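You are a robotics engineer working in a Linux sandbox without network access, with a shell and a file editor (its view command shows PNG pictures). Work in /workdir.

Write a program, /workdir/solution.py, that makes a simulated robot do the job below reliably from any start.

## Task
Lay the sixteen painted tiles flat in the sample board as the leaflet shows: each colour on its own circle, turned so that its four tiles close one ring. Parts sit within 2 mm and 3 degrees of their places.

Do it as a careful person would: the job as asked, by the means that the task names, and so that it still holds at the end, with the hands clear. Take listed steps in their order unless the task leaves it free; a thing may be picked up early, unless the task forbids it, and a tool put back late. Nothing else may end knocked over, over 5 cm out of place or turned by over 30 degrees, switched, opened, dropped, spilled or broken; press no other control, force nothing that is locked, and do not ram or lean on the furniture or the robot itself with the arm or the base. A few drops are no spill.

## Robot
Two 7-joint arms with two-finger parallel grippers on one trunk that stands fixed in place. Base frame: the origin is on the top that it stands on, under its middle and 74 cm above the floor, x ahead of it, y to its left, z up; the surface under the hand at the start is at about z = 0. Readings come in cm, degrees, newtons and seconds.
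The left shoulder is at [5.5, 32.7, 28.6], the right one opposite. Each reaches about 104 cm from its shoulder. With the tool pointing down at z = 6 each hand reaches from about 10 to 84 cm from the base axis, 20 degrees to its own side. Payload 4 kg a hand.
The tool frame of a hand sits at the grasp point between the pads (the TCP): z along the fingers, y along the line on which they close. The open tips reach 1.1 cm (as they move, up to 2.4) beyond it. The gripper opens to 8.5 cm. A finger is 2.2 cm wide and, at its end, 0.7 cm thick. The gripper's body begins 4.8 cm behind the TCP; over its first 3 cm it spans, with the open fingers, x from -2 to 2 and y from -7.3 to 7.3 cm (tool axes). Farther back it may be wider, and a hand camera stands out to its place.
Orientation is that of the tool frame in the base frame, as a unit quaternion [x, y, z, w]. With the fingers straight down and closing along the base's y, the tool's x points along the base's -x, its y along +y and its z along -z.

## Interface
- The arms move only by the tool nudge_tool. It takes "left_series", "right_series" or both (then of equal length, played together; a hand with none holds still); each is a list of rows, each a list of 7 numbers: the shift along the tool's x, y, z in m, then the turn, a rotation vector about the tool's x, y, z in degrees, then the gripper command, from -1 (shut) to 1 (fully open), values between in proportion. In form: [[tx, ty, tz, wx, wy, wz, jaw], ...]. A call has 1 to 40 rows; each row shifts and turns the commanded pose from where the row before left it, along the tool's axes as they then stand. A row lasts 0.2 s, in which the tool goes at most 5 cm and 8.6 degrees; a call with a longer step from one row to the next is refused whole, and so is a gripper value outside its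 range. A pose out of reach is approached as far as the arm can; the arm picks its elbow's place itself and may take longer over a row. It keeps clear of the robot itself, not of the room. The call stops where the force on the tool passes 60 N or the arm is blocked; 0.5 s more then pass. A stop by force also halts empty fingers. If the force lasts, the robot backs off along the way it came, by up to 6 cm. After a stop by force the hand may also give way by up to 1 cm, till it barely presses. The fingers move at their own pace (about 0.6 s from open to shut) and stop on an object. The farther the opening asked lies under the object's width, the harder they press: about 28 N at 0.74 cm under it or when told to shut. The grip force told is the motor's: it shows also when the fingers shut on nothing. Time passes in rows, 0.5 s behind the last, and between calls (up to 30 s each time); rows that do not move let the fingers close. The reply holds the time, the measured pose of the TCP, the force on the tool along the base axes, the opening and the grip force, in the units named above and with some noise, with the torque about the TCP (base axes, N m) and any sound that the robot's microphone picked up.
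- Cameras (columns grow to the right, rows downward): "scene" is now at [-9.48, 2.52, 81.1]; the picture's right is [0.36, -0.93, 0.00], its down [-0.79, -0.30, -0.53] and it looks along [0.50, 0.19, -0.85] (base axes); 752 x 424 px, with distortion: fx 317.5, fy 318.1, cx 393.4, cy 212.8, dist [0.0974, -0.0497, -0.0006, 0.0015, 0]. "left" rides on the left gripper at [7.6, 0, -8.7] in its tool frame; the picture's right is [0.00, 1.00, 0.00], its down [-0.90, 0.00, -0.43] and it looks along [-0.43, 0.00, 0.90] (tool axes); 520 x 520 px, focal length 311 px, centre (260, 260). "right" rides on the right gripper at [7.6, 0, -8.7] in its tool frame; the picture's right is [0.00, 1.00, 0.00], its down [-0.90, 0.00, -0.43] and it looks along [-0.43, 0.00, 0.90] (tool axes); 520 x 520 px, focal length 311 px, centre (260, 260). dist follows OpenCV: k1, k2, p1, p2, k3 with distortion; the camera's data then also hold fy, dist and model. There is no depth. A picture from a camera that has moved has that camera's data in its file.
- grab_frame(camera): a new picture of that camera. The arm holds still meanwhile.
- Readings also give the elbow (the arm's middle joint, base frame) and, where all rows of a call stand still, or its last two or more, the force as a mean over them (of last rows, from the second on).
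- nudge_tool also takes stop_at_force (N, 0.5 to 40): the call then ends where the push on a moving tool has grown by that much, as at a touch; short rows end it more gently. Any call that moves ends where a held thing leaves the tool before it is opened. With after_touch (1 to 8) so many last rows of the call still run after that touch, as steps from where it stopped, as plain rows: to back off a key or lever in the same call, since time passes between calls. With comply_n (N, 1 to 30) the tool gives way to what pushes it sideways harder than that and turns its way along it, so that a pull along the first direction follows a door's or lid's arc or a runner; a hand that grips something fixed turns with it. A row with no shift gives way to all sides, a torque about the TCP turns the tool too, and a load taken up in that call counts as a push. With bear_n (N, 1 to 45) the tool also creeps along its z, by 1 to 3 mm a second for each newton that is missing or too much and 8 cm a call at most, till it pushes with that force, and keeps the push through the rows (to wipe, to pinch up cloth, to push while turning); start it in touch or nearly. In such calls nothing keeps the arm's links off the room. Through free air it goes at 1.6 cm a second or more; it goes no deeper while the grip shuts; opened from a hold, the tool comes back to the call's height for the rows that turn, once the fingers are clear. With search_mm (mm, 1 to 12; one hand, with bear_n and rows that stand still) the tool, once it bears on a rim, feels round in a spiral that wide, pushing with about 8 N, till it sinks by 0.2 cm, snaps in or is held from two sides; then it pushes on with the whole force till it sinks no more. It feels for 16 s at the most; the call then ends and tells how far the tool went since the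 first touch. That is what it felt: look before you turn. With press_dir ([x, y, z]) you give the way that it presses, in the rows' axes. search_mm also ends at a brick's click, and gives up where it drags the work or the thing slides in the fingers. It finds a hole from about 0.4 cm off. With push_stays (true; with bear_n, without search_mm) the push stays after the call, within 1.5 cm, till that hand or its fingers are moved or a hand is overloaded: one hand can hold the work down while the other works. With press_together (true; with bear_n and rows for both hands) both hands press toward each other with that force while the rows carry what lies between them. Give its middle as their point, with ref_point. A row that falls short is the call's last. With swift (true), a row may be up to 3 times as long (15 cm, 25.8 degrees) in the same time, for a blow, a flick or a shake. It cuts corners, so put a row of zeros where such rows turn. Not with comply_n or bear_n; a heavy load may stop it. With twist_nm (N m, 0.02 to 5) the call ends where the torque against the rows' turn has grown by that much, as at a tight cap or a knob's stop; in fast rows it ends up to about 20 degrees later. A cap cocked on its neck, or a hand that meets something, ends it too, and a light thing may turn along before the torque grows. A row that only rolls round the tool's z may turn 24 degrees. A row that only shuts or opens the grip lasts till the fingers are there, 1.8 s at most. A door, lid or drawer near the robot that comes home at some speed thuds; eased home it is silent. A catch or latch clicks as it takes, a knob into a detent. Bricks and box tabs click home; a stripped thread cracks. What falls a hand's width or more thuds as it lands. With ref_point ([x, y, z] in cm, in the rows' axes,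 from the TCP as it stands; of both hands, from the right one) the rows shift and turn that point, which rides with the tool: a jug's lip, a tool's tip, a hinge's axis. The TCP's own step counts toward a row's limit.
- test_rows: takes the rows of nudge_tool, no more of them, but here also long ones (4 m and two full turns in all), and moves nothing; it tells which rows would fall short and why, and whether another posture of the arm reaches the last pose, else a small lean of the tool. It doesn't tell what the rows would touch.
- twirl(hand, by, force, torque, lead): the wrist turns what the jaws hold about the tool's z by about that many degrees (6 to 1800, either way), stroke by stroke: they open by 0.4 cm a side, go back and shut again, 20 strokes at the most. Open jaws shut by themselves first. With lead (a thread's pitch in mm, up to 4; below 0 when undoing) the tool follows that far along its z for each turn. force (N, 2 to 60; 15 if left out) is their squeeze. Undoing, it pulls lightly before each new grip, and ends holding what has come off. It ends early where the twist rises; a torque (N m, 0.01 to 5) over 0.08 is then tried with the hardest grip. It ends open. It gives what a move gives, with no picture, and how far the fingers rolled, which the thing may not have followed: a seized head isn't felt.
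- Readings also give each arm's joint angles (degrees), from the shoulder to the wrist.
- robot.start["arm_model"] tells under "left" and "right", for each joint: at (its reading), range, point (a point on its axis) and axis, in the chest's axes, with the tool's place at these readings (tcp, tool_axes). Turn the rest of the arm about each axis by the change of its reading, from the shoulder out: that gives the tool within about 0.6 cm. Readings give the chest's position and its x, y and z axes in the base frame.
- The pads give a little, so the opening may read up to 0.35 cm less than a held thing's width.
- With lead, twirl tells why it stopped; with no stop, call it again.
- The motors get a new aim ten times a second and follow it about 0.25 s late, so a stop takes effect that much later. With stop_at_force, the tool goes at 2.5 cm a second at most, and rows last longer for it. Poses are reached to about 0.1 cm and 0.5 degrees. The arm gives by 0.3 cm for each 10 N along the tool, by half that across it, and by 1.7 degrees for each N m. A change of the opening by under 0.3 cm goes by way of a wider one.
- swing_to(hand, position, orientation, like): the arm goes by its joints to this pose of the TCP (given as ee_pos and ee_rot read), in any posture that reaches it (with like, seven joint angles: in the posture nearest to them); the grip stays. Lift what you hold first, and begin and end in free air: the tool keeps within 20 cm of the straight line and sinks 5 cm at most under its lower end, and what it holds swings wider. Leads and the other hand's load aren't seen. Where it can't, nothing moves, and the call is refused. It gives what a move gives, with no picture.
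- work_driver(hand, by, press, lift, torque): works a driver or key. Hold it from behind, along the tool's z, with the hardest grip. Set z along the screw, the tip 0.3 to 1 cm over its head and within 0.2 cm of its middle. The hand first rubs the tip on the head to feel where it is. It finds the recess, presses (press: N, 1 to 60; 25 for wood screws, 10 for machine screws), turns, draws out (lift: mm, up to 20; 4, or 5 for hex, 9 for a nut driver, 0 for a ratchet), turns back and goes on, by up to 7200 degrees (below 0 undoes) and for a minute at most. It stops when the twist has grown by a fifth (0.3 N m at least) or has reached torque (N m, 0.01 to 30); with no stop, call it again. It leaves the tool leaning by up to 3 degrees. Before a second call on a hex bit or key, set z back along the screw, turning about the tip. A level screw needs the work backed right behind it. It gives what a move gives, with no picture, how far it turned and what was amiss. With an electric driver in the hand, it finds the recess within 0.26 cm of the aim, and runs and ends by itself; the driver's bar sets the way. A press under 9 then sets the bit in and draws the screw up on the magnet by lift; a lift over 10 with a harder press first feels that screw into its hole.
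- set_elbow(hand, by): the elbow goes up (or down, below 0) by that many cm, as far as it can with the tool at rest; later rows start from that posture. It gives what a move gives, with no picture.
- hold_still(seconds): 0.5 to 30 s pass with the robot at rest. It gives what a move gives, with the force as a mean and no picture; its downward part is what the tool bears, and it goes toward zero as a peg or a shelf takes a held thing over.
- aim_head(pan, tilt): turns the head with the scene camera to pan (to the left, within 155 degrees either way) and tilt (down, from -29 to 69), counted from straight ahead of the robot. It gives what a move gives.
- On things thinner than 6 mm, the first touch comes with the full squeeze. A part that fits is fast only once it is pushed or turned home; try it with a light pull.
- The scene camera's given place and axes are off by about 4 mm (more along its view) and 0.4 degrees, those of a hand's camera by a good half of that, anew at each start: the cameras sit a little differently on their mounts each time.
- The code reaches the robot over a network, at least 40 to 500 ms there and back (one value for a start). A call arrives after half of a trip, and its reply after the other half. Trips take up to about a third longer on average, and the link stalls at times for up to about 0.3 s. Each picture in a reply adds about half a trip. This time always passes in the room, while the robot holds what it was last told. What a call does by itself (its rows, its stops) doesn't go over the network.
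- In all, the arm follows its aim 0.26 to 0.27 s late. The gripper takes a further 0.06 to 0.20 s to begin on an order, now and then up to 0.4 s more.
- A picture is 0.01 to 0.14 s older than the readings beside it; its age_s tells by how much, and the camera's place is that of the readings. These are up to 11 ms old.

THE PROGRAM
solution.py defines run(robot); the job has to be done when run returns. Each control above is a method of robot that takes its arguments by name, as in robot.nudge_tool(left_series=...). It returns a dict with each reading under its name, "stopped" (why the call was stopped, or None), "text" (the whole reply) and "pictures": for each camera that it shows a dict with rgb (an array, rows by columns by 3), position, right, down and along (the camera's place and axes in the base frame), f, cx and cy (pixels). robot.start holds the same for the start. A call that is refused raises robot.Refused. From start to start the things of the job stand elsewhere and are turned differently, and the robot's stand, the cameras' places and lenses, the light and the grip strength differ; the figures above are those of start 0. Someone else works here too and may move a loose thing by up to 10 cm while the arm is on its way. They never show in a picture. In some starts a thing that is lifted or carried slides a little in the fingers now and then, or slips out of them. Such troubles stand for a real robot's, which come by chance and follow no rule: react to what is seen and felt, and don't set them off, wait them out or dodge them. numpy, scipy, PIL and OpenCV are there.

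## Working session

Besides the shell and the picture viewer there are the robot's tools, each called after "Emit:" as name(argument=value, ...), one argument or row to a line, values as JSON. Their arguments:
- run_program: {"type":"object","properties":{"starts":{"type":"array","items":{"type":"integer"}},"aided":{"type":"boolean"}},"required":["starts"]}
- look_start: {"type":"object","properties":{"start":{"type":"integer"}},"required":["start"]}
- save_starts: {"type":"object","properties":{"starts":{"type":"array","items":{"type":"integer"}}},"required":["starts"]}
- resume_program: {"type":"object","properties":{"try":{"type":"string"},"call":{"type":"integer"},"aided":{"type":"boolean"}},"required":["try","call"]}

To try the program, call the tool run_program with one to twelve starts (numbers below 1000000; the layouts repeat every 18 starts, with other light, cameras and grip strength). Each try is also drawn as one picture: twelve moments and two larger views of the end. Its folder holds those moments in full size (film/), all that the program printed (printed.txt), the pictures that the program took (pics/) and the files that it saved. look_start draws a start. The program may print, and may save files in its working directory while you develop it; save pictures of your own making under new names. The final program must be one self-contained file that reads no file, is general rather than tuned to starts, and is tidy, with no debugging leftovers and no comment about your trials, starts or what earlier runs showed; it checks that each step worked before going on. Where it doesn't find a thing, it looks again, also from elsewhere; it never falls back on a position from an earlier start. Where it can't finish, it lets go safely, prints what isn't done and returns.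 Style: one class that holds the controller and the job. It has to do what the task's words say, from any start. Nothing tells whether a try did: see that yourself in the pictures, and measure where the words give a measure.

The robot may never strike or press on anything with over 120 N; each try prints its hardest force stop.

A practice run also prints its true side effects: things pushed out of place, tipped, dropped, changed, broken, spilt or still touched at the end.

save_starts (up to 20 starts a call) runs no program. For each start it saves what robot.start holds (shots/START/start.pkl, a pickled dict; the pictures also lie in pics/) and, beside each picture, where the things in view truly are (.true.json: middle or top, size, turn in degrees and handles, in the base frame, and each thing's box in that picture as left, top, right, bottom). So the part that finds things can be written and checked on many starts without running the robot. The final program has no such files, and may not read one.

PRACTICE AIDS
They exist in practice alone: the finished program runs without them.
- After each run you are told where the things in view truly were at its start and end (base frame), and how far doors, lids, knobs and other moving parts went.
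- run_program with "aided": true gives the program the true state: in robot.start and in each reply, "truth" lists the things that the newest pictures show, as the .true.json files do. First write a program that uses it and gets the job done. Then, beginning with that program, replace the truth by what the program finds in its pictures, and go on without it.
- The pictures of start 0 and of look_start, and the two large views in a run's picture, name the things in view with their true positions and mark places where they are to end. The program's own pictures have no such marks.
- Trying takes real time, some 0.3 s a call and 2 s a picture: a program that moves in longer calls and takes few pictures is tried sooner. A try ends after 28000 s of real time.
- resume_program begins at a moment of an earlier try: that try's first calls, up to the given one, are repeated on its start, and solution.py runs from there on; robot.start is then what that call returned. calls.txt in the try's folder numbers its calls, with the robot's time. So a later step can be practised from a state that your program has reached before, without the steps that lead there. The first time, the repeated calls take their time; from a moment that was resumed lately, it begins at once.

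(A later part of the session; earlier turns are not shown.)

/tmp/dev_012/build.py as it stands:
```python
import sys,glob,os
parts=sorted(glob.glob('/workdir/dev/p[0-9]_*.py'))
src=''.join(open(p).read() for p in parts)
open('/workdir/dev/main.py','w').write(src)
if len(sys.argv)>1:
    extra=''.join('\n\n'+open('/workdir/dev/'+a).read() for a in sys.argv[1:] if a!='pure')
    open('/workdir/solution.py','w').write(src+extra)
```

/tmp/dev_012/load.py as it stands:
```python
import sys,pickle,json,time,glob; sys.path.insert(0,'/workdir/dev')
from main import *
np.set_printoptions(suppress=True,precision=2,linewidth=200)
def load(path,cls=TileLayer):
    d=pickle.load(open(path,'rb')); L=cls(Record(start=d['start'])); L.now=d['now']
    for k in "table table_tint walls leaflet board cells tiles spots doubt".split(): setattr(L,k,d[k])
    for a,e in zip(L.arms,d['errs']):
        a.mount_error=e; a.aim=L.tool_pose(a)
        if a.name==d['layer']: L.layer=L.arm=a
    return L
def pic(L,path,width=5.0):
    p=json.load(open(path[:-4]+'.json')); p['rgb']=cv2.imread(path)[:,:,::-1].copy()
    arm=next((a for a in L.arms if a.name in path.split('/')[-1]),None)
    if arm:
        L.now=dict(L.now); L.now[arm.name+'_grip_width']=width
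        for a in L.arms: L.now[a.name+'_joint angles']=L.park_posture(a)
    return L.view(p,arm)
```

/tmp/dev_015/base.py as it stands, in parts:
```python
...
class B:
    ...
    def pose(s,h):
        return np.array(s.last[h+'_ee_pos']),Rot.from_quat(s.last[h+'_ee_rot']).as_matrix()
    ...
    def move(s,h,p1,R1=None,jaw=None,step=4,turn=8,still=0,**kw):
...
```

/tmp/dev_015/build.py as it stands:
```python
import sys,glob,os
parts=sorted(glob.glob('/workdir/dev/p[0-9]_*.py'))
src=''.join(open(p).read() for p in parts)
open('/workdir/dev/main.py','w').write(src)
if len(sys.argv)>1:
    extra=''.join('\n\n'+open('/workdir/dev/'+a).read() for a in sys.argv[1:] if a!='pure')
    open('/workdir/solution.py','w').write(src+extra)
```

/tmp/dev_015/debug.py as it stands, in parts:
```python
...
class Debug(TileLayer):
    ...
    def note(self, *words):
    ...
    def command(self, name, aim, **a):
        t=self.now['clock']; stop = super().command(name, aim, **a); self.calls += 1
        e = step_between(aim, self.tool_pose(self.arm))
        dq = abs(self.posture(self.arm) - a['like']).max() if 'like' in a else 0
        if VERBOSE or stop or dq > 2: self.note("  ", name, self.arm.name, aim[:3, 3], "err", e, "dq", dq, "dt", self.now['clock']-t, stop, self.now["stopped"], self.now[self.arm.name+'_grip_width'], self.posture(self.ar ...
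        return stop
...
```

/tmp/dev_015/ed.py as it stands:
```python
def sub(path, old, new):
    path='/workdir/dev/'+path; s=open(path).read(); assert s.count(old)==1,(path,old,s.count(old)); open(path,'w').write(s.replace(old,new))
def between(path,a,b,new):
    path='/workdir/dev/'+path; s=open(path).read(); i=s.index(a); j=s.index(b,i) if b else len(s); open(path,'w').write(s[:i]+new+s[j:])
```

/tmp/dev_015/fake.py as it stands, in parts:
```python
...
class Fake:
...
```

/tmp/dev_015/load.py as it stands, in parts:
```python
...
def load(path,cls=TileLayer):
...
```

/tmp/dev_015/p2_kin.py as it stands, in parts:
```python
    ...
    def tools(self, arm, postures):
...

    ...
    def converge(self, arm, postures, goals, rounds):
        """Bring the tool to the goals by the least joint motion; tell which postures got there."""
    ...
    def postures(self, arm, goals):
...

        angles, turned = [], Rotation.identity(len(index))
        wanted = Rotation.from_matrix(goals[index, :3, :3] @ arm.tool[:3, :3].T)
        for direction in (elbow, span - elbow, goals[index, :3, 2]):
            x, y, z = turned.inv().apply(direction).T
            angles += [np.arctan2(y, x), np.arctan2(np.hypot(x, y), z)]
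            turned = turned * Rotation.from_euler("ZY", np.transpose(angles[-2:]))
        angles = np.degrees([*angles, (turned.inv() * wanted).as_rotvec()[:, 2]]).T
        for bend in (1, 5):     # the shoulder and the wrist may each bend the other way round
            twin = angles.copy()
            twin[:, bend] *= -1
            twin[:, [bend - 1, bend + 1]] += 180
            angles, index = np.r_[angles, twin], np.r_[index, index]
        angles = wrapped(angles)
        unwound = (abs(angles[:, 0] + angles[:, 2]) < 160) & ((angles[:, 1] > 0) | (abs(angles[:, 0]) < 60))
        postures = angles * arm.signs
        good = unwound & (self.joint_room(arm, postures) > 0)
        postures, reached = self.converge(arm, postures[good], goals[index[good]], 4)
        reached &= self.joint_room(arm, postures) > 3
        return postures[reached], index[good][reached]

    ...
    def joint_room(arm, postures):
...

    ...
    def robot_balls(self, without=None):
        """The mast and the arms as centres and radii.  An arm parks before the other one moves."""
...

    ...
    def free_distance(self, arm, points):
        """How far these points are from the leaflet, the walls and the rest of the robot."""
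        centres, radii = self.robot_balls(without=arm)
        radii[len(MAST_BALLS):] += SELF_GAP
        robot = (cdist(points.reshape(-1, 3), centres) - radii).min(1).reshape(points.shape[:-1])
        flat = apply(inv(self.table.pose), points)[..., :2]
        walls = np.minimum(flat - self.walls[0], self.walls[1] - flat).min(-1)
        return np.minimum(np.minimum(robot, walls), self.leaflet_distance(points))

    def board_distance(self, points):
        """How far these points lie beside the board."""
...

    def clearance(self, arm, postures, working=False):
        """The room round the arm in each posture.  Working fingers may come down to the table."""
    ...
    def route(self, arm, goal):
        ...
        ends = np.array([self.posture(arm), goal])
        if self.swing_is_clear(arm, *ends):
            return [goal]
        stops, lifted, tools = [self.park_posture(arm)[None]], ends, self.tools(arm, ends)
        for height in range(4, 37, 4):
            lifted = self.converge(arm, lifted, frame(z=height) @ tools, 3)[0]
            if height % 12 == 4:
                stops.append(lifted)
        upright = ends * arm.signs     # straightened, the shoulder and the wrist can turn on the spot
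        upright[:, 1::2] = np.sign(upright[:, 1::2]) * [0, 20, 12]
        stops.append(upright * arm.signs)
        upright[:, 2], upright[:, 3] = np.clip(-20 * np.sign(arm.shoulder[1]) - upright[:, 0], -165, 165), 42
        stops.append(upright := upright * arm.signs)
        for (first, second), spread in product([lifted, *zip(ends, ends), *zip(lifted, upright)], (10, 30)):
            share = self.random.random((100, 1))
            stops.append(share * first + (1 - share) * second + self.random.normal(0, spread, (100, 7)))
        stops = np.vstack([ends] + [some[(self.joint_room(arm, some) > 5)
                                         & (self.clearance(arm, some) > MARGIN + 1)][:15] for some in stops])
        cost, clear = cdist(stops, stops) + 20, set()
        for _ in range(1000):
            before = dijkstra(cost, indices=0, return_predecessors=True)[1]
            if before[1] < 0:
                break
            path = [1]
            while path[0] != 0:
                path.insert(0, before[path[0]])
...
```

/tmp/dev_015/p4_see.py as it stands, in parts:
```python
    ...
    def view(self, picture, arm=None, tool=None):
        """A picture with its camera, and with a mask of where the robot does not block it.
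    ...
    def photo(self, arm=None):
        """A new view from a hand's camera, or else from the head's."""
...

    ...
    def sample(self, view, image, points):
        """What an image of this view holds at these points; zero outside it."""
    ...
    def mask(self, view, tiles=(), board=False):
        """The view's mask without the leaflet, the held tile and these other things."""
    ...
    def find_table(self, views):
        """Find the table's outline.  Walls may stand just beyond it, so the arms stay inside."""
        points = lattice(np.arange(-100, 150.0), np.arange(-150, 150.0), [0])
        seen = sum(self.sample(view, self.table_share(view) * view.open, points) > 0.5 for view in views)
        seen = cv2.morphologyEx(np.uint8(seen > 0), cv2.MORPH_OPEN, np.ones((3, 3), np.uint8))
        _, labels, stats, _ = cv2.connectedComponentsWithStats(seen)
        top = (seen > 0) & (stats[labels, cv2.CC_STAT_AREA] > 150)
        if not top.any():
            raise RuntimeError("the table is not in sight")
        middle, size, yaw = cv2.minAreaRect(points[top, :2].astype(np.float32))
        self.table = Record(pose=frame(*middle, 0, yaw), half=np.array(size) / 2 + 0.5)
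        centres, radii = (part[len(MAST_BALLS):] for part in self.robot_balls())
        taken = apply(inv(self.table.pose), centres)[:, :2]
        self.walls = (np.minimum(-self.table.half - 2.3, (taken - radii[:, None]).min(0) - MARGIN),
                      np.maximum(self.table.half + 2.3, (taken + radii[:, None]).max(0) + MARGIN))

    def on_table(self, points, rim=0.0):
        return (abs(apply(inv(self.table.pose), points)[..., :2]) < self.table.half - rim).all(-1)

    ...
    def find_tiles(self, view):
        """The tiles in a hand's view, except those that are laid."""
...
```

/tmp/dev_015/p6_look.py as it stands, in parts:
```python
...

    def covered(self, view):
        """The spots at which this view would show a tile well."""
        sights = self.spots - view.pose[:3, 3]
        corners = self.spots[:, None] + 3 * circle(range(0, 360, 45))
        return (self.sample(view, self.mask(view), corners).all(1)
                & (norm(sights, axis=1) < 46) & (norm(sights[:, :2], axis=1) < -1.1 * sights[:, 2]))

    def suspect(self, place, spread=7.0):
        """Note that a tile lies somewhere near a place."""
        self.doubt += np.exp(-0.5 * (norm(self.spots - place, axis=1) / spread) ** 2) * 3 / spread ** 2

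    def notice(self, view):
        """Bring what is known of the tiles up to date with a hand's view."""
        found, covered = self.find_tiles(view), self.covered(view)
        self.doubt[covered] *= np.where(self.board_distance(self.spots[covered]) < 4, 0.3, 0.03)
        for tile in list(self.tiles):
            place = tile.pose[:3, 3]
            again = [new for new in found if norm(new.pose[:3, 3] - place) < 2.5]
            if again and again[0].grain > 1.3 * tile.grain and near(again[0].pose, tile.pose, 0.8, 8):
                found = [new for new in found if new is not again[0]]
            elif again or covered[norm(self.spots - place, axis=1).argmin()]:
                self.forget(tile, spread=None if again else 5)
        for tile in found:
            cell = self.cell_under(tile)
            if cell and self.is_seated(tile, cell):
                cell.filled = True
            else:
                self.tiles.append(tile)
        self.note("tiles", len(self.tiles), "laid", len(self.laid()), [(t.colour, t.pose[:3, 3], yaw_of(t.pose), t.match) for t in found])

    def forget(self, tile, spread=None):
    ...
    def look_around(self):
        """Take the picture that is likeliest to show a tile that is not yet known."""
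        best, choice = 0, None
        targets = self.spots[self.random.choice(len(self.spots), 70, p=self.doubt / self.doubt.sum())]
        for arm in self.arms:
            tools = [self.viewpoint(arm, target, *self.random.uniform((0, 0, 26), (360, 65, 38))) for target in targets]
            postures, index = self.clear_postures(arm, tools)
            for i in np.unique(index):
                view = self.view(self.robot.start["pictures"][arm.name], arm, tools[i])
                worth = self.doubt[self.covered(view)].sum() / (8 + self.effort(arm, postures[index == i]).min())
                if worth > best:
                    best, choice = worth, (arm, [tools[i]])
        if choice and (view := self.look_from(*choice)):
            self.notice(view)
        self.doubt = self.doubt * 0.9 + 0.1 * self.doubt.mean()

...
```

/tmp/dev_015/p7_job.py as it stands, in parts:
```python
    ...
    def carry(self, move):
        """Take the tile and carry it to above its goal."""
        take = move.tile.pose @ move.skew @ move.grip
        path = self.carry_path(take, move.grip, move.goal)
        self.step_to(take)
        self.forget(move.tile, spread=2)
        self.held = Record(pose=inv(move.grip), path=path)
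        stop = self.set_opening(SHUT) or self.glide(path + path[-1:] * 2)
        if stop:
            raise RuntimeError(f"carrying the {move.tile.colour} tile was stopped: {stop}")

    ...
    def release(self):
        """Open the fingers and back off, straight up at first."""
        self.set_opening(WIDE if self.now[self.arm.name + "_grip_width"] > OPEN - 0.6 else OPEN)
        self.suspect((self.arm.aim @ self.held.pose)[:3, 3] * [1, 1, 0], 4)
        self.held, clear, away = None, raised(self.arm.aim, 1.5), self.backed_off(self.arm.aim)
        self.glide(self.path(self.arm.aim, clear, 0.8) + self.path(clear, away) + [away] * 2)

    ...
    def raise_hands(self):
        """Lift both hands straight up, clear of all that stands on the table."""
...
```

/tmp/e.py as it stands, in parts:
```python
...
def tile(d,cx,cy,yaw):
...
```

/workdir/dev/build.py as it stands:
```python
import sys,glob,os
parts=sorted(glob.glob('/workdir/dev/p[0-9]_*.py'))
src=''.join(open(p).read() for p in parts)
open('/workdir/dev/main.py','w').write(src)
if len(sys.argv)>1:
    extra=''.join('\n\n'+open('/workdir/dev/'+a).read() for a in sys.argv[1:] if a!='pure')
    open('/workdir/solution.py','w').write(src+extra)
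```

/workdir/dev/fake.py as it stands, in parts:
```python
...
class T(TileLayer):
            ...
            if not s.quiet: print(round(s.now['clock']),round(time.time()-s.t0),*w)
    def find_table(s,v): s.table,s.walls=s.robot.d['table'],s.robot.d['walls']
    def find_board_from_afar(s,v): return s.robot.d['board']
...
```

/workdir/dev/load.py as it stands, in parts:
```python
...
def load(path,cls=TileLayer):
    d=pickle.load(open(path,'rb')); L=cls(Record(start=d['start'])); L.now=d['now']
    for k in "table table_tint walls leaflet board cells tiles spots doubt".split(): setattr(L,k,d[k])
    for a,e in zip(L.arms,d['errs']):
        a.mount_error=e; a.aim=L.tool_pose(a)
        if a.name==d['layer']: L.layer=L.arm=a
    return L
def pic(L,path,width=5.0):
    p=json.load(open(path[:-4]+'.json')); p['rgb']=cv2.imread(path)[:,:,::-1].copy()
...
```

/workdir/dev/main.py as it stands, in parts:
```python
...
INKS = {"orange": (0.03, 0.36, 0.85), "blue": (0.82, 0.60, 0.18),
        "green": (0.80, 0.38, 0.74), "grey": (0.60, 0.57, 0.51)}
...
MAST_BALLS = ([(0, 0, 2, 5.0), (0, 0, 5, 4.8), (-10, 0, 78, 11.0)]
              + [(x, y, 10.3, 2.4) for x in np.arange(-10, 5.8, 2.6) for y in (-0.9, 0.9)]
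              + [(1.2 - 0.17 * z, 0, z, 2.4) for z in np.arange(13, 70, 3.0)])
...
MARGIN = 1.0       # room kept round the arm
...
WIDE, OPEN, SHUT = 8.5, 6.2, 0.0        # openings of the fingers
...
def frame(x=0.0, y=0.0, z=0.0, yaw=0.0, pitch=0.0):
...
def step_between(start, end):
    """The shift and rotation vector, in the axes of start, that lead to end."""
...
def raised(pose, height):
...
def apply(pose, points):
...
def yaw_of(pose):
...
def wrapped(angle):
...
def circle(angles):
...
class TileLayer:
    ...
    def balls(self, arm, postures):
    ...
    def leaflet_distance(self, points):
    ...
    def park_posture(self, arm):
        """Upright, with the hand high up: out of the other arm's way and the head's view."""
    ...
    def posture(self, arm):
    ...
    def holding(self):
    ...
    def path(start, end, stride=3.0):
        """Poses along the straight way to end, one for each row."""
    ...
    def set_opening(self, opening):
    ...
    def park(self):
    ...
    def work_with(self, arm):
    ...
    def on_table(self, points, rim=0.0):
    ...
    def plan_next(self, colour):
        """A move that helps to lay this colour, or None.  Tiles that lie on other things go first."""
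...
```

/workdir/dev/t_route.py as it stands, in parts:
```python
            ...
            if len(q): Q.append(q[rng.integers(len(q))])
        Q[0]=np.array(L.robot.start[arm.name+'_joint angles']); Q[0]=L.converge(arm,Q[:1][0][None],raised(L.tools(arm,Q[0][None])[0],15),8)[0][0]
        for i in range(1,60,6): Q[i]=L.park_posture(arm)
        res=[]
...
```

View /tmp/m.png

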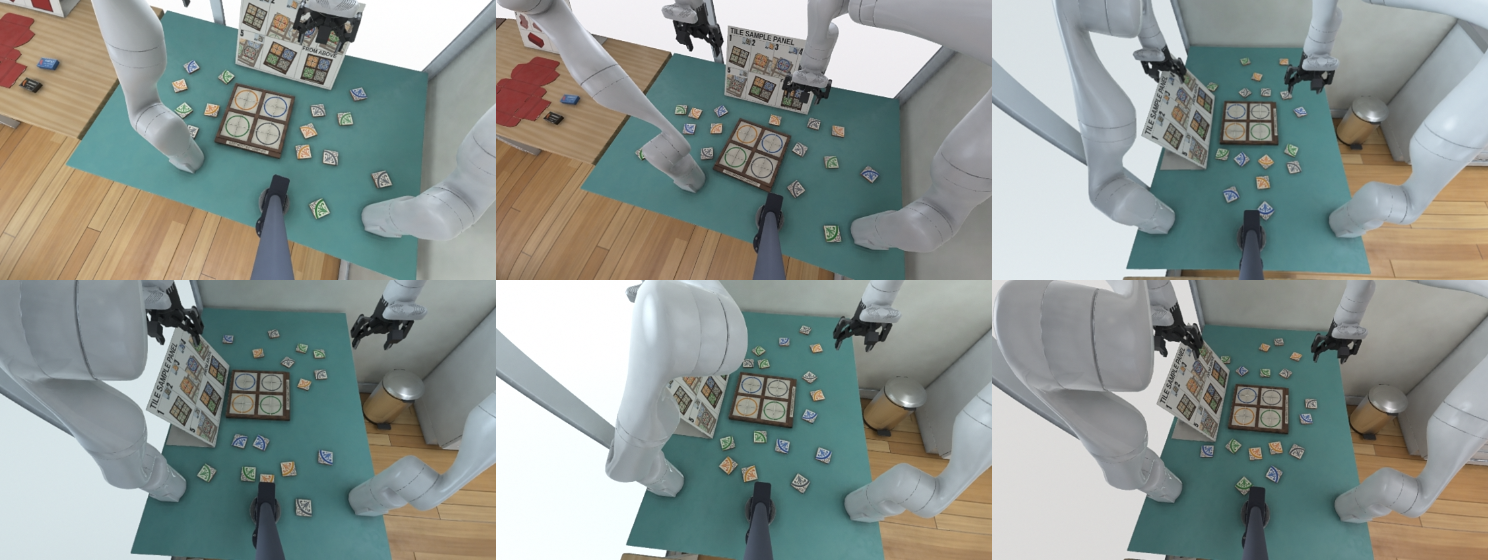

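```bash
cd /workdir/dev; cat > /tmp/e2.py <<'EOF'
import sys; sys.path.insert(0,'/workdir/dev')
from ed import *
between('p4_see.py','        centres, radii = (part[len(MAST_BALLS):]','    def on_table','''
    def find_walls(self):
        """The bounds for the arms, in the table's axes.  Walls may stand right at its edges, unless an arm is out there."""
        to_table = inv(self.table.pose)
        shoulders = apply(to_table, [arm.shoulder for arm in self.arms])[:, :2]
        centres, radii = self.robot_balls()
        walls = []
        for side in (-1, 1):
            inside = np.maximum(self.table.half - 1.5, (side * shoulders).max(0) + 7)
            taken = (side * apply(to_table, centres)[:, :2] + radii[:, None])[len(MAST_BALLS):].max(0)
            walls.append(side * np.where(taken > self.table.half + 6, taken + MARGIN, inside))
        self.walls = walls

''')
sub('p4_see.py','''"""Find the table's outline.  Walls may stand just beyond it, so the arms stay inside."""''','''"""Find the table's outline."""''')
sub('p4_see.py','''half=np.array(size) / 2 + 0.5)
''','''half=np.array(size) / 2 + 0.5)
        self.find_walls()
''')
sub('p2_kin.py','''self.walls[1] - flat).min(-1)
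''','''self.walls[1] - flat).min(-1) + 3 * (points[..., 2] < 8)
''')
between('p2_kin.py','''        for bend in (1, 5):''','''        postures, reached = self.converge(arm, postures[good]''','''        twin = angles * [1, 1, 1, 1, 1, -1, 1] + [0, 0, 0, 0, 180, 0, 180]   # the wrist bent the other way round
        angles, index = wrapped(np.r_[angles, twin]), np.r_[index, index]
        postures = angles * arm.signs
        good = (abs(angles[:, 0] + angles[:, 2]) < 160) & (self.joint_room(arm, postures) > 0)
''')
between('p2_kin.py','''        upright = ends * arm.signs ''','''        for (first, second), spread''','''        # Upright and facing inwards, the shoulder and the wrist can turn on the spot and need least room.
        upright = ends * arm.signs
        upright[:, 0], upright[:, 1::2] = upright[:, 0].clip(-78, 78), np.sign(upright[:, 1::2]) * [0, 42, 12]
        upright[:, 2] = -90 * np.sign(arm.shoulder[1]) - upright[:, 0]
        stops.append(upright := upright * arm.signs)
''')
sub('p2_kin.py','(self.clearance(arm, some) > MARGIN + 1)][:15]','(self.clearance(arm, some) > MARGIN + 0.3)][:15]')
between('p6_look.py','    def covered(self','    def suspect','''    def coverage(self, view):
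        """For each spot, the chance that this view shows a tile that lies there."""
        sights = self.spots - view.pose[:3, 3]
        visible = self.sample(view, self.mask(view), self.spots[:, None] + 3 * circle(range(0, 360, 45))).mean(1)
        close = (norm(sights, axis=1) < 46) & (norm(sights[:, :2], axis=1) < -1.1 * sights[:, 2])
        return close * np.interp(visible, (0.5, 0.9, 1), (0, 0.5, 0.97)) * np.where(self.board_distance(self.spots) < 4, 0.7, 1)

''')
sub('p6_look.py','''        found, covered = self.find_tiles(view), self.covered(view)
        self.doubt[covered] *= np.where(self.board_distance(self.spots[covered]) < 4, 0.3, 0.03)
''','''        found, coverage = self.find_tiles(view), self.coverage(view)
        self.doubt *= 1 - coverage
''')
sub('p6_look.py','covered[norm(self.spots - place, axis=1).argmin()]:','coverage[norm(self.spots - place, axis=1).argmin()] > 0.6:')
sub('p6_look.py','self.forget(tile, spread=None if again else 5)','self.forget(tile, spread=None if again else 7)')
sub('p6_look.py','self.doubt[self.covered(view)].sum() /','self.doubt @ self.coverage(view) /')
sub('p7_job.py','''        self.set_opening(WIDE if self.now[self.arm.name + "_grip_width"] > OPEN - 0.6 else OPEN)
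        self.suspect((self.arm.aim @ self.held.pose)[:3, 3] * [1, 1, 0], 4)
''','''        self.suspect((self.arm.aim @ self.held.pose)[:3, 3] * [1, 1, 0], 3 if self.holding() else 7)
        self.set_opening(WIDE if self.now[self.arm.name + "_grip_width"] > OPEN - 0.6 else OPEN)
''')
sub('p7_job.py','''        self.forget(move.tile, spread=2)
        self.held''','''        self.forget(move.tile)
        self.held''')
sub('debug.py','''        e = step_between(aim''','''        if 'leant' in self.now['text']: print('LEANT', self.calls, re.findall(r'.*leant.*', self.now['text'])); self.note('LEANT', re.findall(r'.*leant.*', self.now['text']))
        e = step_between(aim''')
sub('load.py','''    return L
def pic''','''    L.now=d['start']; L.find_walls(); L.now=d['now']
    for a in L.arms: L.now[a.name+'_joint angles']=np.array(L.now[a.name+'_joint angles'])
    return L
def pic''')
sub('fake.py',"s.table,s.walls=s.robot.d['table'],s.robot.d['walls']","s.table=s.robot.d['table']; s.find_walls()")
EOF
python3 /tmp/e2.py; python3 build.py; grep -n "find_table" p*.py; cd ..; (python3 dev/t_route.py lay/1.pkl lay/15.pkl lay/3.pkl > /tmp/o1 &  python3 dev/t_route.py lay/10.pkl lay/2.pkl lay/5.pkl > /tmp/o2; wait); cat /tmp/o1 /tmp/o2
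```

```text
p4_see.py:105:    def find_table(self, views):
p6_look.py:13:            self.find_table(views)
p7_job.py:137:        self.find_table([self.photo()])
lay/1.pkl right fails 0.0 cpu 0.11 1.3 legs 1.5 3.0 detour 1.03
  fail [-114.  -30.  -80.   64.  -33.  117. -161.] [40. 11. 36. 42.  0. 85.  0.] [4.77 2.33]
lay/1.pkl left fails 1.0 cpu 0.14 5.4 legs 1.4 3.0 detour 1.0
lay/15.pkl right fails 0.0 cpu 0.08 1.4 legs 1.4 3.0 detour 1.04
  fail [  86.   55.   36.   62. -167.  -63.   92.] [  7.  74.  82.  79. -43.  88. -95.] [7.11 1.97]
lay/15.pkl left fails 1.0 cpu 0.56 7.1 legs 1.9 3.0 detour 1.1
lay/3.pkl right fails 0.0 cpu 0.09 1.7 legs 1.5 3.0 detour 1.04
  fail [-141.  -43.  -80.   68.  -46.  112. -137.] [40. 11. 36. 42.  0. 85.  0.] [-0.34  2.32]
lay/3.pkl left fails 1.0 cpu 0.17 7.1 legs 1.3 2.0 detour 1.0
lay/10.pkl right fails 0.0 cpu 0.08 1.7 legs 1.3 3.0 detour 1.02
  fail [-113.  -16.  -92.   57.  -19.  121. -169.] [40. 11. 36. 42.  0. 85.  0.] [3.28 2.31]
lay/10.pkl left fails 1.0 cpu 0.15 5.6 legs 1.4 3.0 detour 1.01
lay/2.pkl right fails 0.0 cpu 0.14 2.3 legs 1.7 3.0 detour 1.04
  fail [  25.   65.  -51.   57. -143.  -88.  -38.] [  75.   72.   64.   40.  114.  -76. -148.] [5.32 3.56]
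lay/2.pkl left fails 1.0 cpu 0.37 8.2 legs 1.7 3.0 detour 1.06
lay/5.pkl right fails 0.0 cpu 0.03 0.4 legs 1.3 2.0 detour 1.01
  fail [-117.  -33.  -66.   89.  -31.  103. -133.] [40. 11. 36. 42.  0. 85.  0.] [-0.73  2.31]
lay/5.pkl left fails 1.0 cpu 0.18 6.1 legs 1.4 3.0 detour 1.01
```

```bash
cd /workdir; cat > /tmp/t5.py <<'EOF'
import sys; sys.path.insert(0,'/workdir/dev')
from load import *
L=load('lay/1.pkl'); arm=L.arm=L.arms[1]
for a in L.arms: L.now[a.name+'_joint angles']=L.park_posture(a)
ends=np.array([[-114,-30,-80,64,-33,117,-161],[40,11,36,42,0,85,0.]])
u=ends*arm.signs; u[:,0],u[:,1::2]=u[:,0].clip(-78,78),np.sign(u[:,1::2])*[0,42,12]; u[:,2]=-90-u[:,0]; u=u*arm.signs
print(u,L.clearance(arm,u),L.walls,L.table.pose,L.table.half)
for a,b in ((ends[0],u[0]),(u[0],u[1]),(u[1],ends[1])):
    Q=np.linspace(a,b,21); print(L.clearance(arm,Q)); B=L.balls(arm,Q); print((B[...,1]+arm.ball_radius)[:,6:].max(1))
EOF
python3 /tmp/t5.py
```

```text
[[ -78.   -0. -168.   42.  -33.   12. -161.]
 [  40.    0.  -50.   42.    0.   12.    0.]] [1.38 0.72] [array([-41.52, -58.5 ]), array([38.5, 58.5])] [[ 0.  -1.   0.  45.5]
 [ 1.   0.   0.   1.5]
 [-0.   0.   1.   0. ]
 [ 0.   0.   0.   1. ]] [40. 60.]
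[ 4.81  4.7   4.58  4.45  4.31  4.17  4.01  3.85  3.68  3.51  3.33  3.08 -1.24 -5.97 -4.76  0.51  2.19  2.    1.8   1.61  1.38]
[35.19 35.3  35.42 35.55 35.69 35.83 35.99 36.15 36.32 36.49 36.67 36.85 37.04 37.23 37.42 37.61 37.81 38.   38.2  38.39 38.62]
[1.38 1.27 1.15 1.05 0.94 0.85 0.76 0.69 0.62 0.56 0.52 0.48 0.46 0.45 0.46 0.47 0.5  0.54 0.59 0.65 0.72]
[38.62 38.73 38.85 38.95 39.06 39.15 39.24 39.31 39.38 39.44 39.48 39.52 39.54 39.55 39.54 39.53 39.5  39.46 39.41 39.35 39.28]
[0.72 1.04 1.35 1.56 1.6  1.65 1.69 1.74 0.9  1.83 1.88 1.92 1.97 2.01 2.06 2.11 2.15 2.2  2.24 2.29 2.33]
[39.28 38.96 38.65 38.44 38.4  38.35 38.31 38.26 38.21 38.17 38.12 38.08 38.03 37.99 37.94 37.89 37.85 37.8  37.76 37.71 37.67]
```

```bash
cd /workdir/dev; cat > /tmp/e3.py <<'EOF'
import sys; sys.path.insert(0,'/workdir/dev')
from ed import *
between('p4_see.py','    def find_walls','    def on_table','''    def find_walls(self, elbow_room):
        """Bounds for the arms, in the table's axes: walls may stand right at its edges, unless an arm is out there."""
        to_table, (centres, radii) = inv(self.table.pose), self.robot_balls()
        shoulders, self.walls = apply(to_table, [arm.shoulder for arm in self.arms])[:, :2], []
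        for side in (-1, 1):
            inside = np.maximum(self.table.half - 1.7, (side * shoulders).max(0) + elbow_room)
            taken = (side * apply(to_table, centres)[:, :2] + radii[:, None])[len(MAST_BALLS):].max(0)
            self.walls.append(side * np.where(taken > self.table.half + 6, taken + MARGIN, inside))

''')
sub('p4_see.py','''        self.find_walls()
''','')
sub('p6_look.py','''            self.find_table(views)
''','''            self.find_table(views)
            self.find_walls(elbow_room=7.0)
''')
sub('p7_job.py','''        self.find_table([self.photo()])
''','''        self.find_table([self.photo()])
        self.find_walls(elbow_room=7.9)     # enough to pass upright on the way to parking
''')
between('p2_kin.py','''        # Upright and facing''','''        for (first, second), spread''','''        upright = ends * arm.signs     # straightened, the shoulder and the wrist can turn on the spot
        upright[:, 0], upright[:, 1::2] = upright[:, 0].clip(-78, 78), np.sign(upright[:, 1::2]) * [0, 15, 12]
        upright[:, 2] = -90 * np.sign(arm.shoulder[1]) - upright[:, 0]
        stops.append(upright := upright * arm.signs)
        stops.append(np.c_[np.tile(stops[0][:, :4], (2, 1)), upright[:, 4:]])
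''')
sub('p2_kin.py','(self.clearance(arm, some) > MARGIN + 0.3)][:15]','(self.clearance(arm, some) > MARGIN + 0.5)][:15]')
sub('load.py',"L.now=d['start']; L.find_walls(); L.now=d['now']","L.now=dict(d['start']); L.now.update({a.name+'_joint angles':L.park_posture(a) for a in L.arms}); L.find_walls(7); L.now=d['now']")
sub('fake.py',"s.table=s.robot.d['table']; s.find_walls()","s.table=s.robot.d['table']")
sub('t_route.py',"        Q[0]=np.array(L.robot.start[arm.name+'_joint angles']); Q[0]=L.converge(arm,Q[:1][0][None],raised(L.tools(arm,Q[0][None])[0],15),8)[0][0]\n","")
EOF
python3 /tmp/e3.py; python3 build.py; cat > t_park.py <<'EOF'
from fake import *
class P(T):
    def swing(s,tool,posture):
        Q=np.linspace(s.posture(s.arm),posture,40); B=s.balls(s.arm,Q); m=(s.arm.ball_link>1)&(s.arm.ball_link<7)
        s.rec.append((s.arm.name[0],(posture*s.arm.signs).round().astype(int).tolist(),round((B[:,m,1]+s.arm.ball_radius[m]).max(),1))); return super().swing(tool,posture)
for n in range(18):
    d=pickle.load(open(f'/workdir/lay/{n if n in (2,15) else (10,1,8)[n%3]}.pkl','rb')); d['start']=pickle.load(open(f'/workdir/shots/{n}/start.pkl','rb'))
    L=P(Fake(d)); L.rec=[]; t=time.time(); L.raise_hands()
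    try:
        for arm in L.arms[::-1]: L.work_with(arm); L.park()
        ok=''
    except RuntimeError as e: ok=e
    print(n,ok,round(time.time()-t,1),round(L.now['clock']),[r for r in L.rec if r[0]=='l'] if '-v' in sys.argv else (len(L.rec),max(r[2] for r in L.rec)),flush=True)
EOF
cd ..; python3 dev/t_park.py; grep -m6 swing_to runs/017_start10/log.txt | cut -c1-200;  grep -m2 nudge runs/017_start10/log.txt | cut -c1-200
```

```text
0  1.4 39 (5, np.float64(39.8))
1  1.4 39 (4, np.float64(39.7))
2  0.1 26 (2, np.float64(52.4))
3  0.4 41 (5, np.float64(39.7))
4  1.4 38 (5, np.float64(39.7))
5  0.6 39 (5, np.float64(39.7))
6  0.4 40 (5, np.float64(39.7))
7  0.7 41 (5, np.float64(39.7))
8  0.7 39 (5, np.float64(39.8))
9  0.1 30 (2, np.float64(38.7))
10  0.7 39 (5, np.float64(39.8))
11  0.7 39 (5, np.float64(39.8))
12  1.0 39 (5, np.float64(39.8))
13  0.6 38 (5, np.float64(39.7))
14  0.7 38 (5, np.float64(39.7))
15  0.1 27 (2, np.float64(59.1))
16  0.8 39 (5, np.float64(39.8))
17  0.9 38 (5, np.float64(39.7))
7s/9r/0c #4    swing_to left [33.98 16.23 47.36] err [-0.01  0.01 -0.05 -0.26  0.09  0.18] dq 1.279 dt 1.700 None None 8.510 [ -90.  -22.  -77.   73.  -28.  112. -163.] room 6.944
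16s/17r/0c #5    swing_to left [58.62 24.11 67.33] err [-0.01 -0.03  0.04 -0.17 -0.12  0.01] dq 3.200 dt 9.000 None None 8.510 [38. 11. 33. 42.  1. 85. -0.] room 5.068
25s/24r/0c #6    swing_to right [ 58.61 -24.09  67.32] err [-0.04 -0.04  0.    0.02  0.12 -0.3 ] dq 6.400 dt 8.200 None None 8.540 [36. 11. 30. 42.  3. 85. -1.] room 9.300
32s/35r/3c #8    swing_to left [44.24  0.45 18.92] err [-0.01 -0.03 -0.01  0.22  0.26  0.1 ] dq 2.203 dt 6.700 None None 8.510 [ 87.  35.  50.  99.  -4.  46. -63.] room 7.940
35s/39r/3c #10    swing_to left [47.39  2.43  9.37] err [0.02 0.01 0.02 0.09 0.07 0.2 ] dq 0.423 dt 2.700 None None 8.510 [ 61.  46.  43.  90. -35.  58. -78.] room 8.880
38s/43r/3c #12    swing_to left [66.63 -0.91 15.05] err [0.   0.06 0.05 0.32 0.09 0.13] dq 0.431 dt 2.600 None None 8.510 [ 51.  48.  32.  76. -19.  38. -80.] room 8.475
3s/3r/0c #1    nudge_tool right [ 47.61 -26.24  46.  ] err [ 0.03 -0.09  0.05 -0.11  0.    0.  ] dq 0 dt 2.700 None None 8.540 [-27.  30. -76.  58.  31. 111. 146.] room None
4s/4r/0c #2    nudge_tool left [36.41 25.75 46.  ] err [-0.04 -0.06 -0.03 -0.   -0.    0.  ] dq 0 dt 1.700 None None 8.510 [ -99.  -21.  -76.   76.  -21.  107. -163.] room None
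```

```bash
cd /workdir; sed -i 's/\* \[0, 15, 12\]/* [0, 28, 15]/' dev/p2_kin.py; python3 dev/build.py; python3 dev/t_park.py -v | cut -c1-330; (python3 dev/t_route.py lay/1.pkl lay/15.pkl lay/3.pkl > /tmp/o1 &  python3 dev/t_route.py lay/10.pkl lay/2.pkl lay/8.pkl > /tmp/o2; wait); cat /tmp/o1 /tmp/o2
```

```text
0  1.5 39 [('l', [53, -9, -72, 62, -24, 82, -69], np.float64(39.1)), ('l', [-9, 4, -69, 48, -25, 55, 8], np.float64(39.8)), ('l', [-23, 9, -36, 16, -20, 48, 1], np.float64(39.0)), ('l', [-40, 11, 36, 42, 0, 85, 0], np.float64(38.1))]
1  2.4 36 [('l', [-27, 5, -48, 9, -8, 54, -12], np.float64(39.9)), ('l', [-33, 8, -6, 25, -4, 69, -6], np.float64(38.3)), ('l', [-40, 11, 36, 42, 0, 85, 0], np.float64(38.0))]
2  0.1 26 [('l', [-40, 11, 36, 42, 0, 85, 0], np.float64(52.4))]
3  0.4 39 [('l', [-9, 4, -69, 48, -25, 55, 8], np.float64(39.7)), ('l', [-40, 11, 36, 42, 0, 85, 0], np.float64(39.1))]
4  1.5 37 [('l', [-9, 4, -69, 48, -25, 55, 8], np.float64(39.7)), ('l', [-23, 9, -36, 16, -20, 48, 1], np.float64(39.1)), ('l', [-40, 11, 36, 42, 0, 85, 0], np.float64(38.2))]
5  0.7 38 [('l', [56, -14, -67, 62, -28, 85, -63], np.float64(38.8)), ('l', [-9, 4, -69, 48, -25, 55, 8], np.float64(39.7)), ('l', [-40, 11, 36, 42, 0, 85, 0], np.float64(39.1))]
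6  0.4 37 [('l', [-9, 4, -69, 48, -25, 55, 8], np.float64(39.7)), ('l', [-40, 11, 36, 42, 0, 85, 0], np.float64(39.1))]
7  0.9 38 [('l', [-9, 4, -69, 48, -25, 55, 8], np.float64(39.7)), ('l', [-40, 11, 36, 42, 0, 85, 0], np.float64(39.0))]
8  0.9 37 [('l', [-9, 4, -69, 48, -25, 55, 8], np.float64(39.8)), ('l', [-40, 11, 36, 42, 0, 85, 0], np.float64(39.1))]
9  0.1 30 [('l', [-40, 11, 36, 42, 0, 85, 0], np.float64(38.7))]
10  0.8 36 [('l', [-9, 4, -69, 48, -25, 55, 8], np.float64(39.8)), ('l', [-40, 11, 36, 42, 0, 85, 0], np.float64(39.0))]
11  0.7 37 [('l', [-9, 4, -69, 48, -25, 55, 8], np.float64(39.8)), ('l', [-40, 11, 36, 42, 0, 85, 0], np.float64(39.1))]
12  0.7 37 [('l', [-9, 4, -69, 48, -25, 55, 8], np.float64(39.8)), ('l', [-40, 11, 36, 42, 0, 85, 0], np.float64(39.0))]
13  1.9 38 [('l', [56, -14, -67, 62, -28, 85, -63], np.float64(38.9)), ('l', [-9, 4, -69, 48, -25, 55, 8], np.float64(39.7)), ('l', [-17, 9, -36, 16, -17, 47, -1], np.float64(39.1)), ('l', [-40, 11, 36, 42, 0, 85, 0], np.float64(38.3))]
14  0.7 36 [('l', [-9, 4, -69, 48, -25, 55, 8], np.float64(39.7)), ('l', [-40, 11, 36, 42, 0, 85, 0], np.float64(39.0))]
15  0.1 27 [('l', [-40, 11, 36, 42, 0, 85, 0], np.float64(59.1))]
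16  0.9 37 [('l', [-9, 4, -69, 48, -25, 55, 8], np.float64(39.8)), ('l', [-40, 11, 36, 42, 0, 85, 0], np.float64(39.0))]
17  0.7 36 [('l', [-9, 4, -69, 48, -25, 55, 8], np.float64(39.7)), ('l', [-40, 11, 36, 42, 0, 85, 0], np.float64(39.1))]
lay/1.pkl right fails 0.0 cpu 0.09 0.8 legs 1.5 3.0 detour 1.04
lay/1.pkl left fails 0.0 cpu 0.05 0.3 legs 1.4 3.0 detour 1.02
lay/15.pkl right fails 0.0 cpu 0.1 1.6 legs 1.4 3.0 detour 1.04
lay/15.pkl left fails 0.0 cpu 0.45 6.1 legs 1.9 3.0 detour 1.12
lay/3.pkl right fails 0.0 cpu 0.04 0.3 legs 1.4 3.0 detour 1.02
lay/3.pkl left fails 0.0 cpu 0.07 0.6 legs 1.5 3.0 detour 1.02
lay/10.pkl right fails 0.0 cpu 0.07 1.0 legs 1.4 3.0 detour 1.03
lay/10.pkl left fails 0.0 cpu 0.07 1.7 legs 1.5 3.0 detour 1.01
lay/2.pkl right fails 0.0 cpu 0.21 2.0 legs 1.7 3.0 detour 1.06
lay/2.pkl left fails 0.0 cpu 0.51 6.1 legs 2.0 4.0 detour 1.12
lay/8.pkl right fails 0.0 cpu 0.04 0.3 legs 1.3 3.0 detour 1.02
lay/8.pkl left fails 0.0 cpu 0.08 0.8 legs 1.5 3.0 detour 1.03
```

```bash
cd /workdir/dev; cat > /tmp/e4.py <<'EOF'
import sys; sys.path.insert(0,'/workdir/dev')
from ed import *
between('p2_kin.py','''        upright = ends * arm.signs ''','''        for (first, second), spread''','''        side, upright = np.sign(arm.shoulder[1]), ends * arm.signs
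        upright[:, :4], upright[:, 5] = (-10 * side, 4, -75 * side, 45), 20 * np.sign(upright[:, 5])
        upright *= arm.signs    # here the shoulder and the wrist can turn on the spot, with the elbow tucked in
        stops += [upright, np.c_[np.tile(stops[0][:, :4], (2, 1)), upright[:, 4:]]]
''')
sub('t_park.py',"L.rec=[];","L.rec=[]; L.random=np.random.default_rng(n+100);")
EOF
python3 /tmp/e4.py; python3 build.py; cd ..; python3 dev/t_park.py -v | cut -c1-330; (python3 dev/t_route.py lay/1.pkl lay/15.pkl lay/3.pkl > /tmp/o1 &  python3 dev/t_route.py lay/10.pkl lay/2.pkl lay/8.pkl > /tmp/o2; wait); cat /tmp/o1 /tmp/o2
```

```text
0  0.9 38 [('l', [36, -7, -63, 46, -16, 72, -91], np.float64(39.1)), ('l', [-43, 8, -52, 15, -9, 35, -35], np.float64(39.8)), ('l', [-42, 10, -8, 28, -5, 60, -18], np.float64(37.9)), ('l', [-40, 11, 36, 42, 0, 85, 0], np.float64(37.8))]
1  1.6 39 [('l', [-16, 1, -67, 30, -16, 57, 6], np.float64(39.7)), ('l', [-23, 0, -50, 35, -7, 39, -1], np.float64(39.3)), ('l', [-40, 11, 36, 42, 0, 85, 0], np.float64(39.3))]
2  0.1 26 [('l', [-40, 11, 36, 42, 0, 85, 0], np.float64(52.4))]
3  0.4 40 [('l', [-24, 9, -56, 37, -30, 67, 26], np.float64(39.9)), ('l', [-32, 10, -10, 39, -15, 76, 13], np.float64(38.2)), ('l', [-40, 11, 36, 42, 0, 85, 0], np.float64(37.9))]
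4  2.9 34 [('l', [-14, 4, -53, 34, -2, 23, -2], np.float64(39.9)), ('l', [-40, 11, 36, 42, 0, 85, 0], np.float64(39.0))]
5  0.5 37 [('l', [49, -12, -61, 62, -21, 78, -73], np.float64(38.8)), ('l', [-23, 7, -57, 48, -11, 40, -13], np.float64(39.9)), ('l', [-40, 11, 36, 42, 0, 85, 0], np.float64(38.3))]
6  0.6 39 [('l', [65, -17, -68, 46, -47, 76, -78], np.float64(39.1)), ('l', [-18, 4, -51, 37, -48, 31, -13], np.float64(39.9)), ('l', [-29, 8, -7, 40, -24, 58, -7], np.float64(38.6)), ('l', [-40, 11, 36, 42, 0, 85, 0], np.float64(38.1))]
7  1.5 38 [('l', [54, -11, -84, 56, -19, 68, -156], np.float64(37.4)), ('l', [8, -2, -93, 36, -16, 29, -149], np.float64(39.3)), ('l', [-16, 4, -28, 39, -8, 57, -75], np.float64(39.7)), ('l', [-40, 11, 36, 42, 0, 85, 0], np.float64(39.1))]
8  3.4 39 [('l', [40, -7, -73, 63, -13, 68, -165], np.float64(38.0)), ('l', [-17, 5, -67, 50, -8, 31, -164], np.float64(39.7)), ('l', [-29, 8, -15, 46, -4, 58, -82], np.float64(38.5)), ('l', [-40, 11, 36, 42, 0, 85, 0], np.float64(38.1))]
9  0.1 30 [('l', [-40, 11, 36, 42, 0, 85, 0], np.float64(38.7))]
10  0.9 34 [('l', [37, -6, -64, 62, -14, 60, -93], np.float64(38.1)), ('l', [-24, 5, -48, 48, -9, 14, -20], np.float64(39.9)), ('l', [-40, 11, 36, 42, 0, 85, 0], np.float64(38.3))]
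11  0.6 37 [('l', [40, -6, -76, 53, -21, 80, -95], np.float64(38.1)), ('l', [-17, 6, -73, 30, -24, 53, -24], np.float64(39.8)), ('l', [-29, 9, -19, 36, -12, 69, -12], np.float64(38.4)), ('l', [-40, 11, 36, 42, 0, 85, 0], np.float64(38.1))]
12  1.5 39 [('l', [41, -8, -74, 64, -17, 67, -166], np.float64(37.9)), ('l', [-15, 1, -69, 52, -16, 28, -164], np.float64(39.6)), ('l', [-27, 6, -16, 47, -8, 56, -82], np.float64(39.2)), ('l', [-40, 11, 36, 42, 0, 85, 0], np.float64(38.2))]
13  1.7 38 [('l', [56, -14, -70, 61, -16, 67, -67], np.float64(38.9)), ('l', [-10, 4, -75, 45, 0, 20, 0], np.float64(39.7)), ('l', [-25, 8, -20, 44, 0, 52, 0], np.float64(39.0)), ('l', [-40, 11, 36, 42, 0, 85, 0], np.float64(38.2))]
14  1.1 37 [('l', [33, -10, -65, 59, -17, 81, -80], np.float64(37.9)), ('l', [-38, 10, -62, 41, -5, 50, -8], np.float64(39.7)), ('l', [-39, 11, -13, 42, -3, 67, -4], np.float64(37.8)), ('l', [-40, 11, 36, 42, 0, 85, 0], np.float64(37.7))]
15  0.1 27 [('l', [-40, 11, 36, 42, 0, 85, 0], np.float64(59.1))]
16  1.3 39 [('l', [44, -7, -77, 61, -9, 63, -83], np.float64(37.9)), ('l', [-10, 4, -75, 45, 0, 20, 0], np.float64(39.7)), ('l', [-25, 8, -20, 44, 0, 52, 0], np.float64(39.0)), ('l', [-40, 11, 36, 42, 0, 85, 0], np.float64(38.2))]
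17  0.9 36 [('l', [43, -13, -70, 56, -8, 77, -89], np.float64(37.5)), ('l', [-19, 4, -72, 35, 13, 41, -26], np.float64(39.6)), ('l', [-29, 8, -18, 38, 6, 63, -13], np.float64(38.7)), ('l', [-40, 11, 36, 42, 0, 85, 0], np.float64(38.1))]
lay/1.pkl right fails 0.0 cpu 0.09 0.9 legs 1.5 3.0 detour 1.04
lay/1.pkl left fails 0.0 cpu 0.05 0.7 legs 1.4 3.0 detour 1.02
lay/15.pkl right fails 0.0 cpu 0.09 1.2 legs 1.4 3.0 detour 1.04
lay/15.pkl left fails 0.0 cpu 0.43 5.7 legs 1.9 3.0 detour 1.12
lay/3.pkl right fails 0.0 cpu 0.05 0.3 legs 1.4 3.0 detour 1.02
lay/3.pkl left fails 0.0 cpu 0.05 0.4 legs 1.5 3.0 detour 1.03
lay/10.pkl right fails 0.0 cpu 0.07 1.1 legs 1.4 4.0 detour 1.03
lay/10.pkl left fails 0.0 cpu 0.08 1.7 legs 1.5 3.0 detour 1.01
lay/2.pkl right fails 0.0 cpu 0.22 1.8 legs 1.7 3.0 detour 1.06
lay/2.pkl left fails 0.0 cpu 0.52 6.7 legs 2.0 4.0 detour 1.12
lay/8.pkl right fails 0.0 cpu 0.04 0.3 legs 1.3 3.0 detour 1.02
lay/8.pkl left fails 0.0 cpu 0.07 0.9 legs 1.5 3.0 detour 1.02
```

```bash
cd /workdir; sed -i 's/self.covered/self.coverage/' dev/*.py; export OMP_NUM_THREADS=1 OPENBLAS_NUM_THREADS=1; (timeout 560 python3 dev/fake.py lay/{0,1,2,3,4,5,6}.pkl > /tmp/o1 2>&1 &  timeout 560 python3 dev/fake.py lay/{7,8,9,10,11,13,15}.pkl > /tmp/o2 2>&1; wait); cat /tmp/o1 /tmp/o2 | grep -v "^All six"
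```

```text
lay/0.pkl right 16 laid; sim 525 cpu 16 leans [15, 15, 15, 15] fetches [('left', 15, 0), ('right', 45, 0), ('right', 45, 0)]
lay/1.pkl right 16 laid; sim 553 cpu 20 leans [15, 30, 30, 15, 15] fetches [('right', 30, 0), ('right', 15, 0), ('left', 45, 0), ('left', 0, 0)]
lay/2.pkl right 16 laid; sim 753 cpu 43 leans [15, 15, 30] fetches [('left', 0, 0), ('left', 0, 0), ('left', 15, 0), ('left', 45, 0), ('left', 0, 0), ('left', 15, 0), ('left', 45, 0)]
lay/3.pkl right 16 laid; sim 527 cpu 18 leans [15, 30, 15, 15, 15] fetches [('right', 45, -14), ('left', 0, 0), ('right', 30, 0), ('right', 45, 0)]
lay/4.pkl right 16 laid; sim 512 cpu 13 leans [30, 30] fetches [('left', 30, 0), ('left', 45, 0)]
lay/5.pkl right 16 laid; sim 482 cpu 14 leans [15, 15, 30, 15, 30] fetches [('left', 0, 0), ('right', 45, 0)]
lay/6.pkl right 16 laid; sim 432 cpu 12 leans [15, 30, 30, 15, 15] fetches [('right', 45, 0)]
lay/7.pkl right 16 laid; sim 541 cpu 19 leans [15, 30, 15, 15] fetches [('left', 0, 0), ('left', 15, 0), ('left', 45, 0)]
lay/8.pkl right 16 laid; sim 538 cpu 18 leans [30, 30, 30, 15, 15, 30] fetches [('right', 45, 0), ('right', 45, 0)]
lay/9.pkl right 16 laid; sim 559 cpu 22 leans [15, 15] fetches [('right', 30, 0), ('right', 45, 0), ('left', 15, 0), ('left', 0, 0), ('right', 63, 0)]
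lay/10.pkl right 16 laid; sim 480 cpu 13 leans [15, 15, 15, 15, 15] fetches [('right', 55, 0), ('left', 15, 0)]
lay/11.pkl right 16 laid; sim 539 cpu 17 leans [30, 15, 15, 15] fetches [('left', 15, 0), ('left', 45, 0), ('left', 15, 0)]
lay/13.pkl left 16 laid; sim 471 cpu 15 leans [15, 30, 30, 15] fetches [('left', 45, 0), ('left', 30, 0)]
lay/15.pkl right 16 laid; sim 633 cpu 32 leans [30, 15, 15, 30, 15] fetches [('left', 30, 0), ('left', 15, 0), ('left', 15, 0), ('left', 45, 0)]
```

```bash
cd /workdir; cat > dev/t_moved.py <<'EOF'
from load import *
rng=np.random.default_rng(int(sys.argv[1])); N=int(sys.argv[2])
for p in sys.argv[3:]:
    L=load(p); L.now=dict(L.now)
    for a in L.arms: L.now[a.name+'_joint angles']=L.park_posture(a)
    L.arm=L.layer; tiles=L.tiles; fails=[]; n=0; t0=time.time()
    while n<N:
        t=tiles[rng.integers(len(tiles))]; s=t.pose[:3,3]+rng.uniform(4,10)*circle([rng.uniform(0,360)])[0]
        rest=[o for o in tiles if o is not t and list(INKS).index(o.colour)>=list(INKS).index(t.colour) and (o.colour!=t.colour or rng.random()<.5)]
        if not L.on_table(s,3.5) or L.board_distance(s)<3.6 or L.leaflet_distance(s)<3.3 or min(norm(s[:2]-c) for c in ([6,33],[6,-33]))<8 or norm(s[:2])<5 or any(norm(o.pose[:3,3]-s)<6.5 for o in rest): continue
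        n+=1; m=Record(**vars(t)); m.pose=frame(*s,rng.uniform(0,360)); L.tiles=[o for o in rest if o.colour!=t.colour]+[m]
        if L.plan_next(t.colour) is None: fails.append((*s[:2].round(1).tolist(),round(yaw_of(m.pose)%90)))
    print(p,len(fails),'of',N,fails,round(time.time()-t0),flush=True)
EOF
export OMP_NUM_THREADS=1 OPENBLAS_NUM_THREADS=1; (timeout 570 python3 dev/t_moved.py 1 60 lay/{0,1,2,3,4,5,6}.pkl > /tmp/o1 2>&1 &  timeout 570 python3 dev/t_moved.py 2 60 lay/{15,7,8,9,10,11,13}.pkl > /tmp/o2 2>&1; wait); cat /tmp/o1 /tmp/o2
```

```text
lay/0.pkl 0 of 60 [] 28
lay/1.pkl 3 of 60 [(77.1, 36.2, 3), (78.6, 35.0, 18), (14.1, 33.3, 23)] 34
lay/2.pkl 2 of 60 [(8.5, 42.9, 17), (7.2, 43.8, 23)] 159
lay/3.pkl 0 of 60 [] 35
lay/4.pkl 0 of 60 [] 21
lay/5.pkl 0 of 60 [] 25
lay/6.pkl 0 of 60 [] 20
lay/15.pkl 0 of 60 [] 87
lay/7.pkl 0 of 60 [] 24
lay/8.pkl 2 of 60 [(-1.4, 5.7, 42), (75.0, 23.3, 77)] 38
lay/9.pkl 0 of 60 [] 27
lay/10.pkl 0 of 60 [] 30
lay/11.pkl 0 of 60 [] 31
lay/13.pkl 1 of 60 [(18.2, 27.2, 19)] 35
```

```bash
cd /workdir; python3 dev/build.py debug.py; rm -rf /tmp/dev_019; cp -r dev /tmp/dev_019
```

```text
(no output)
```

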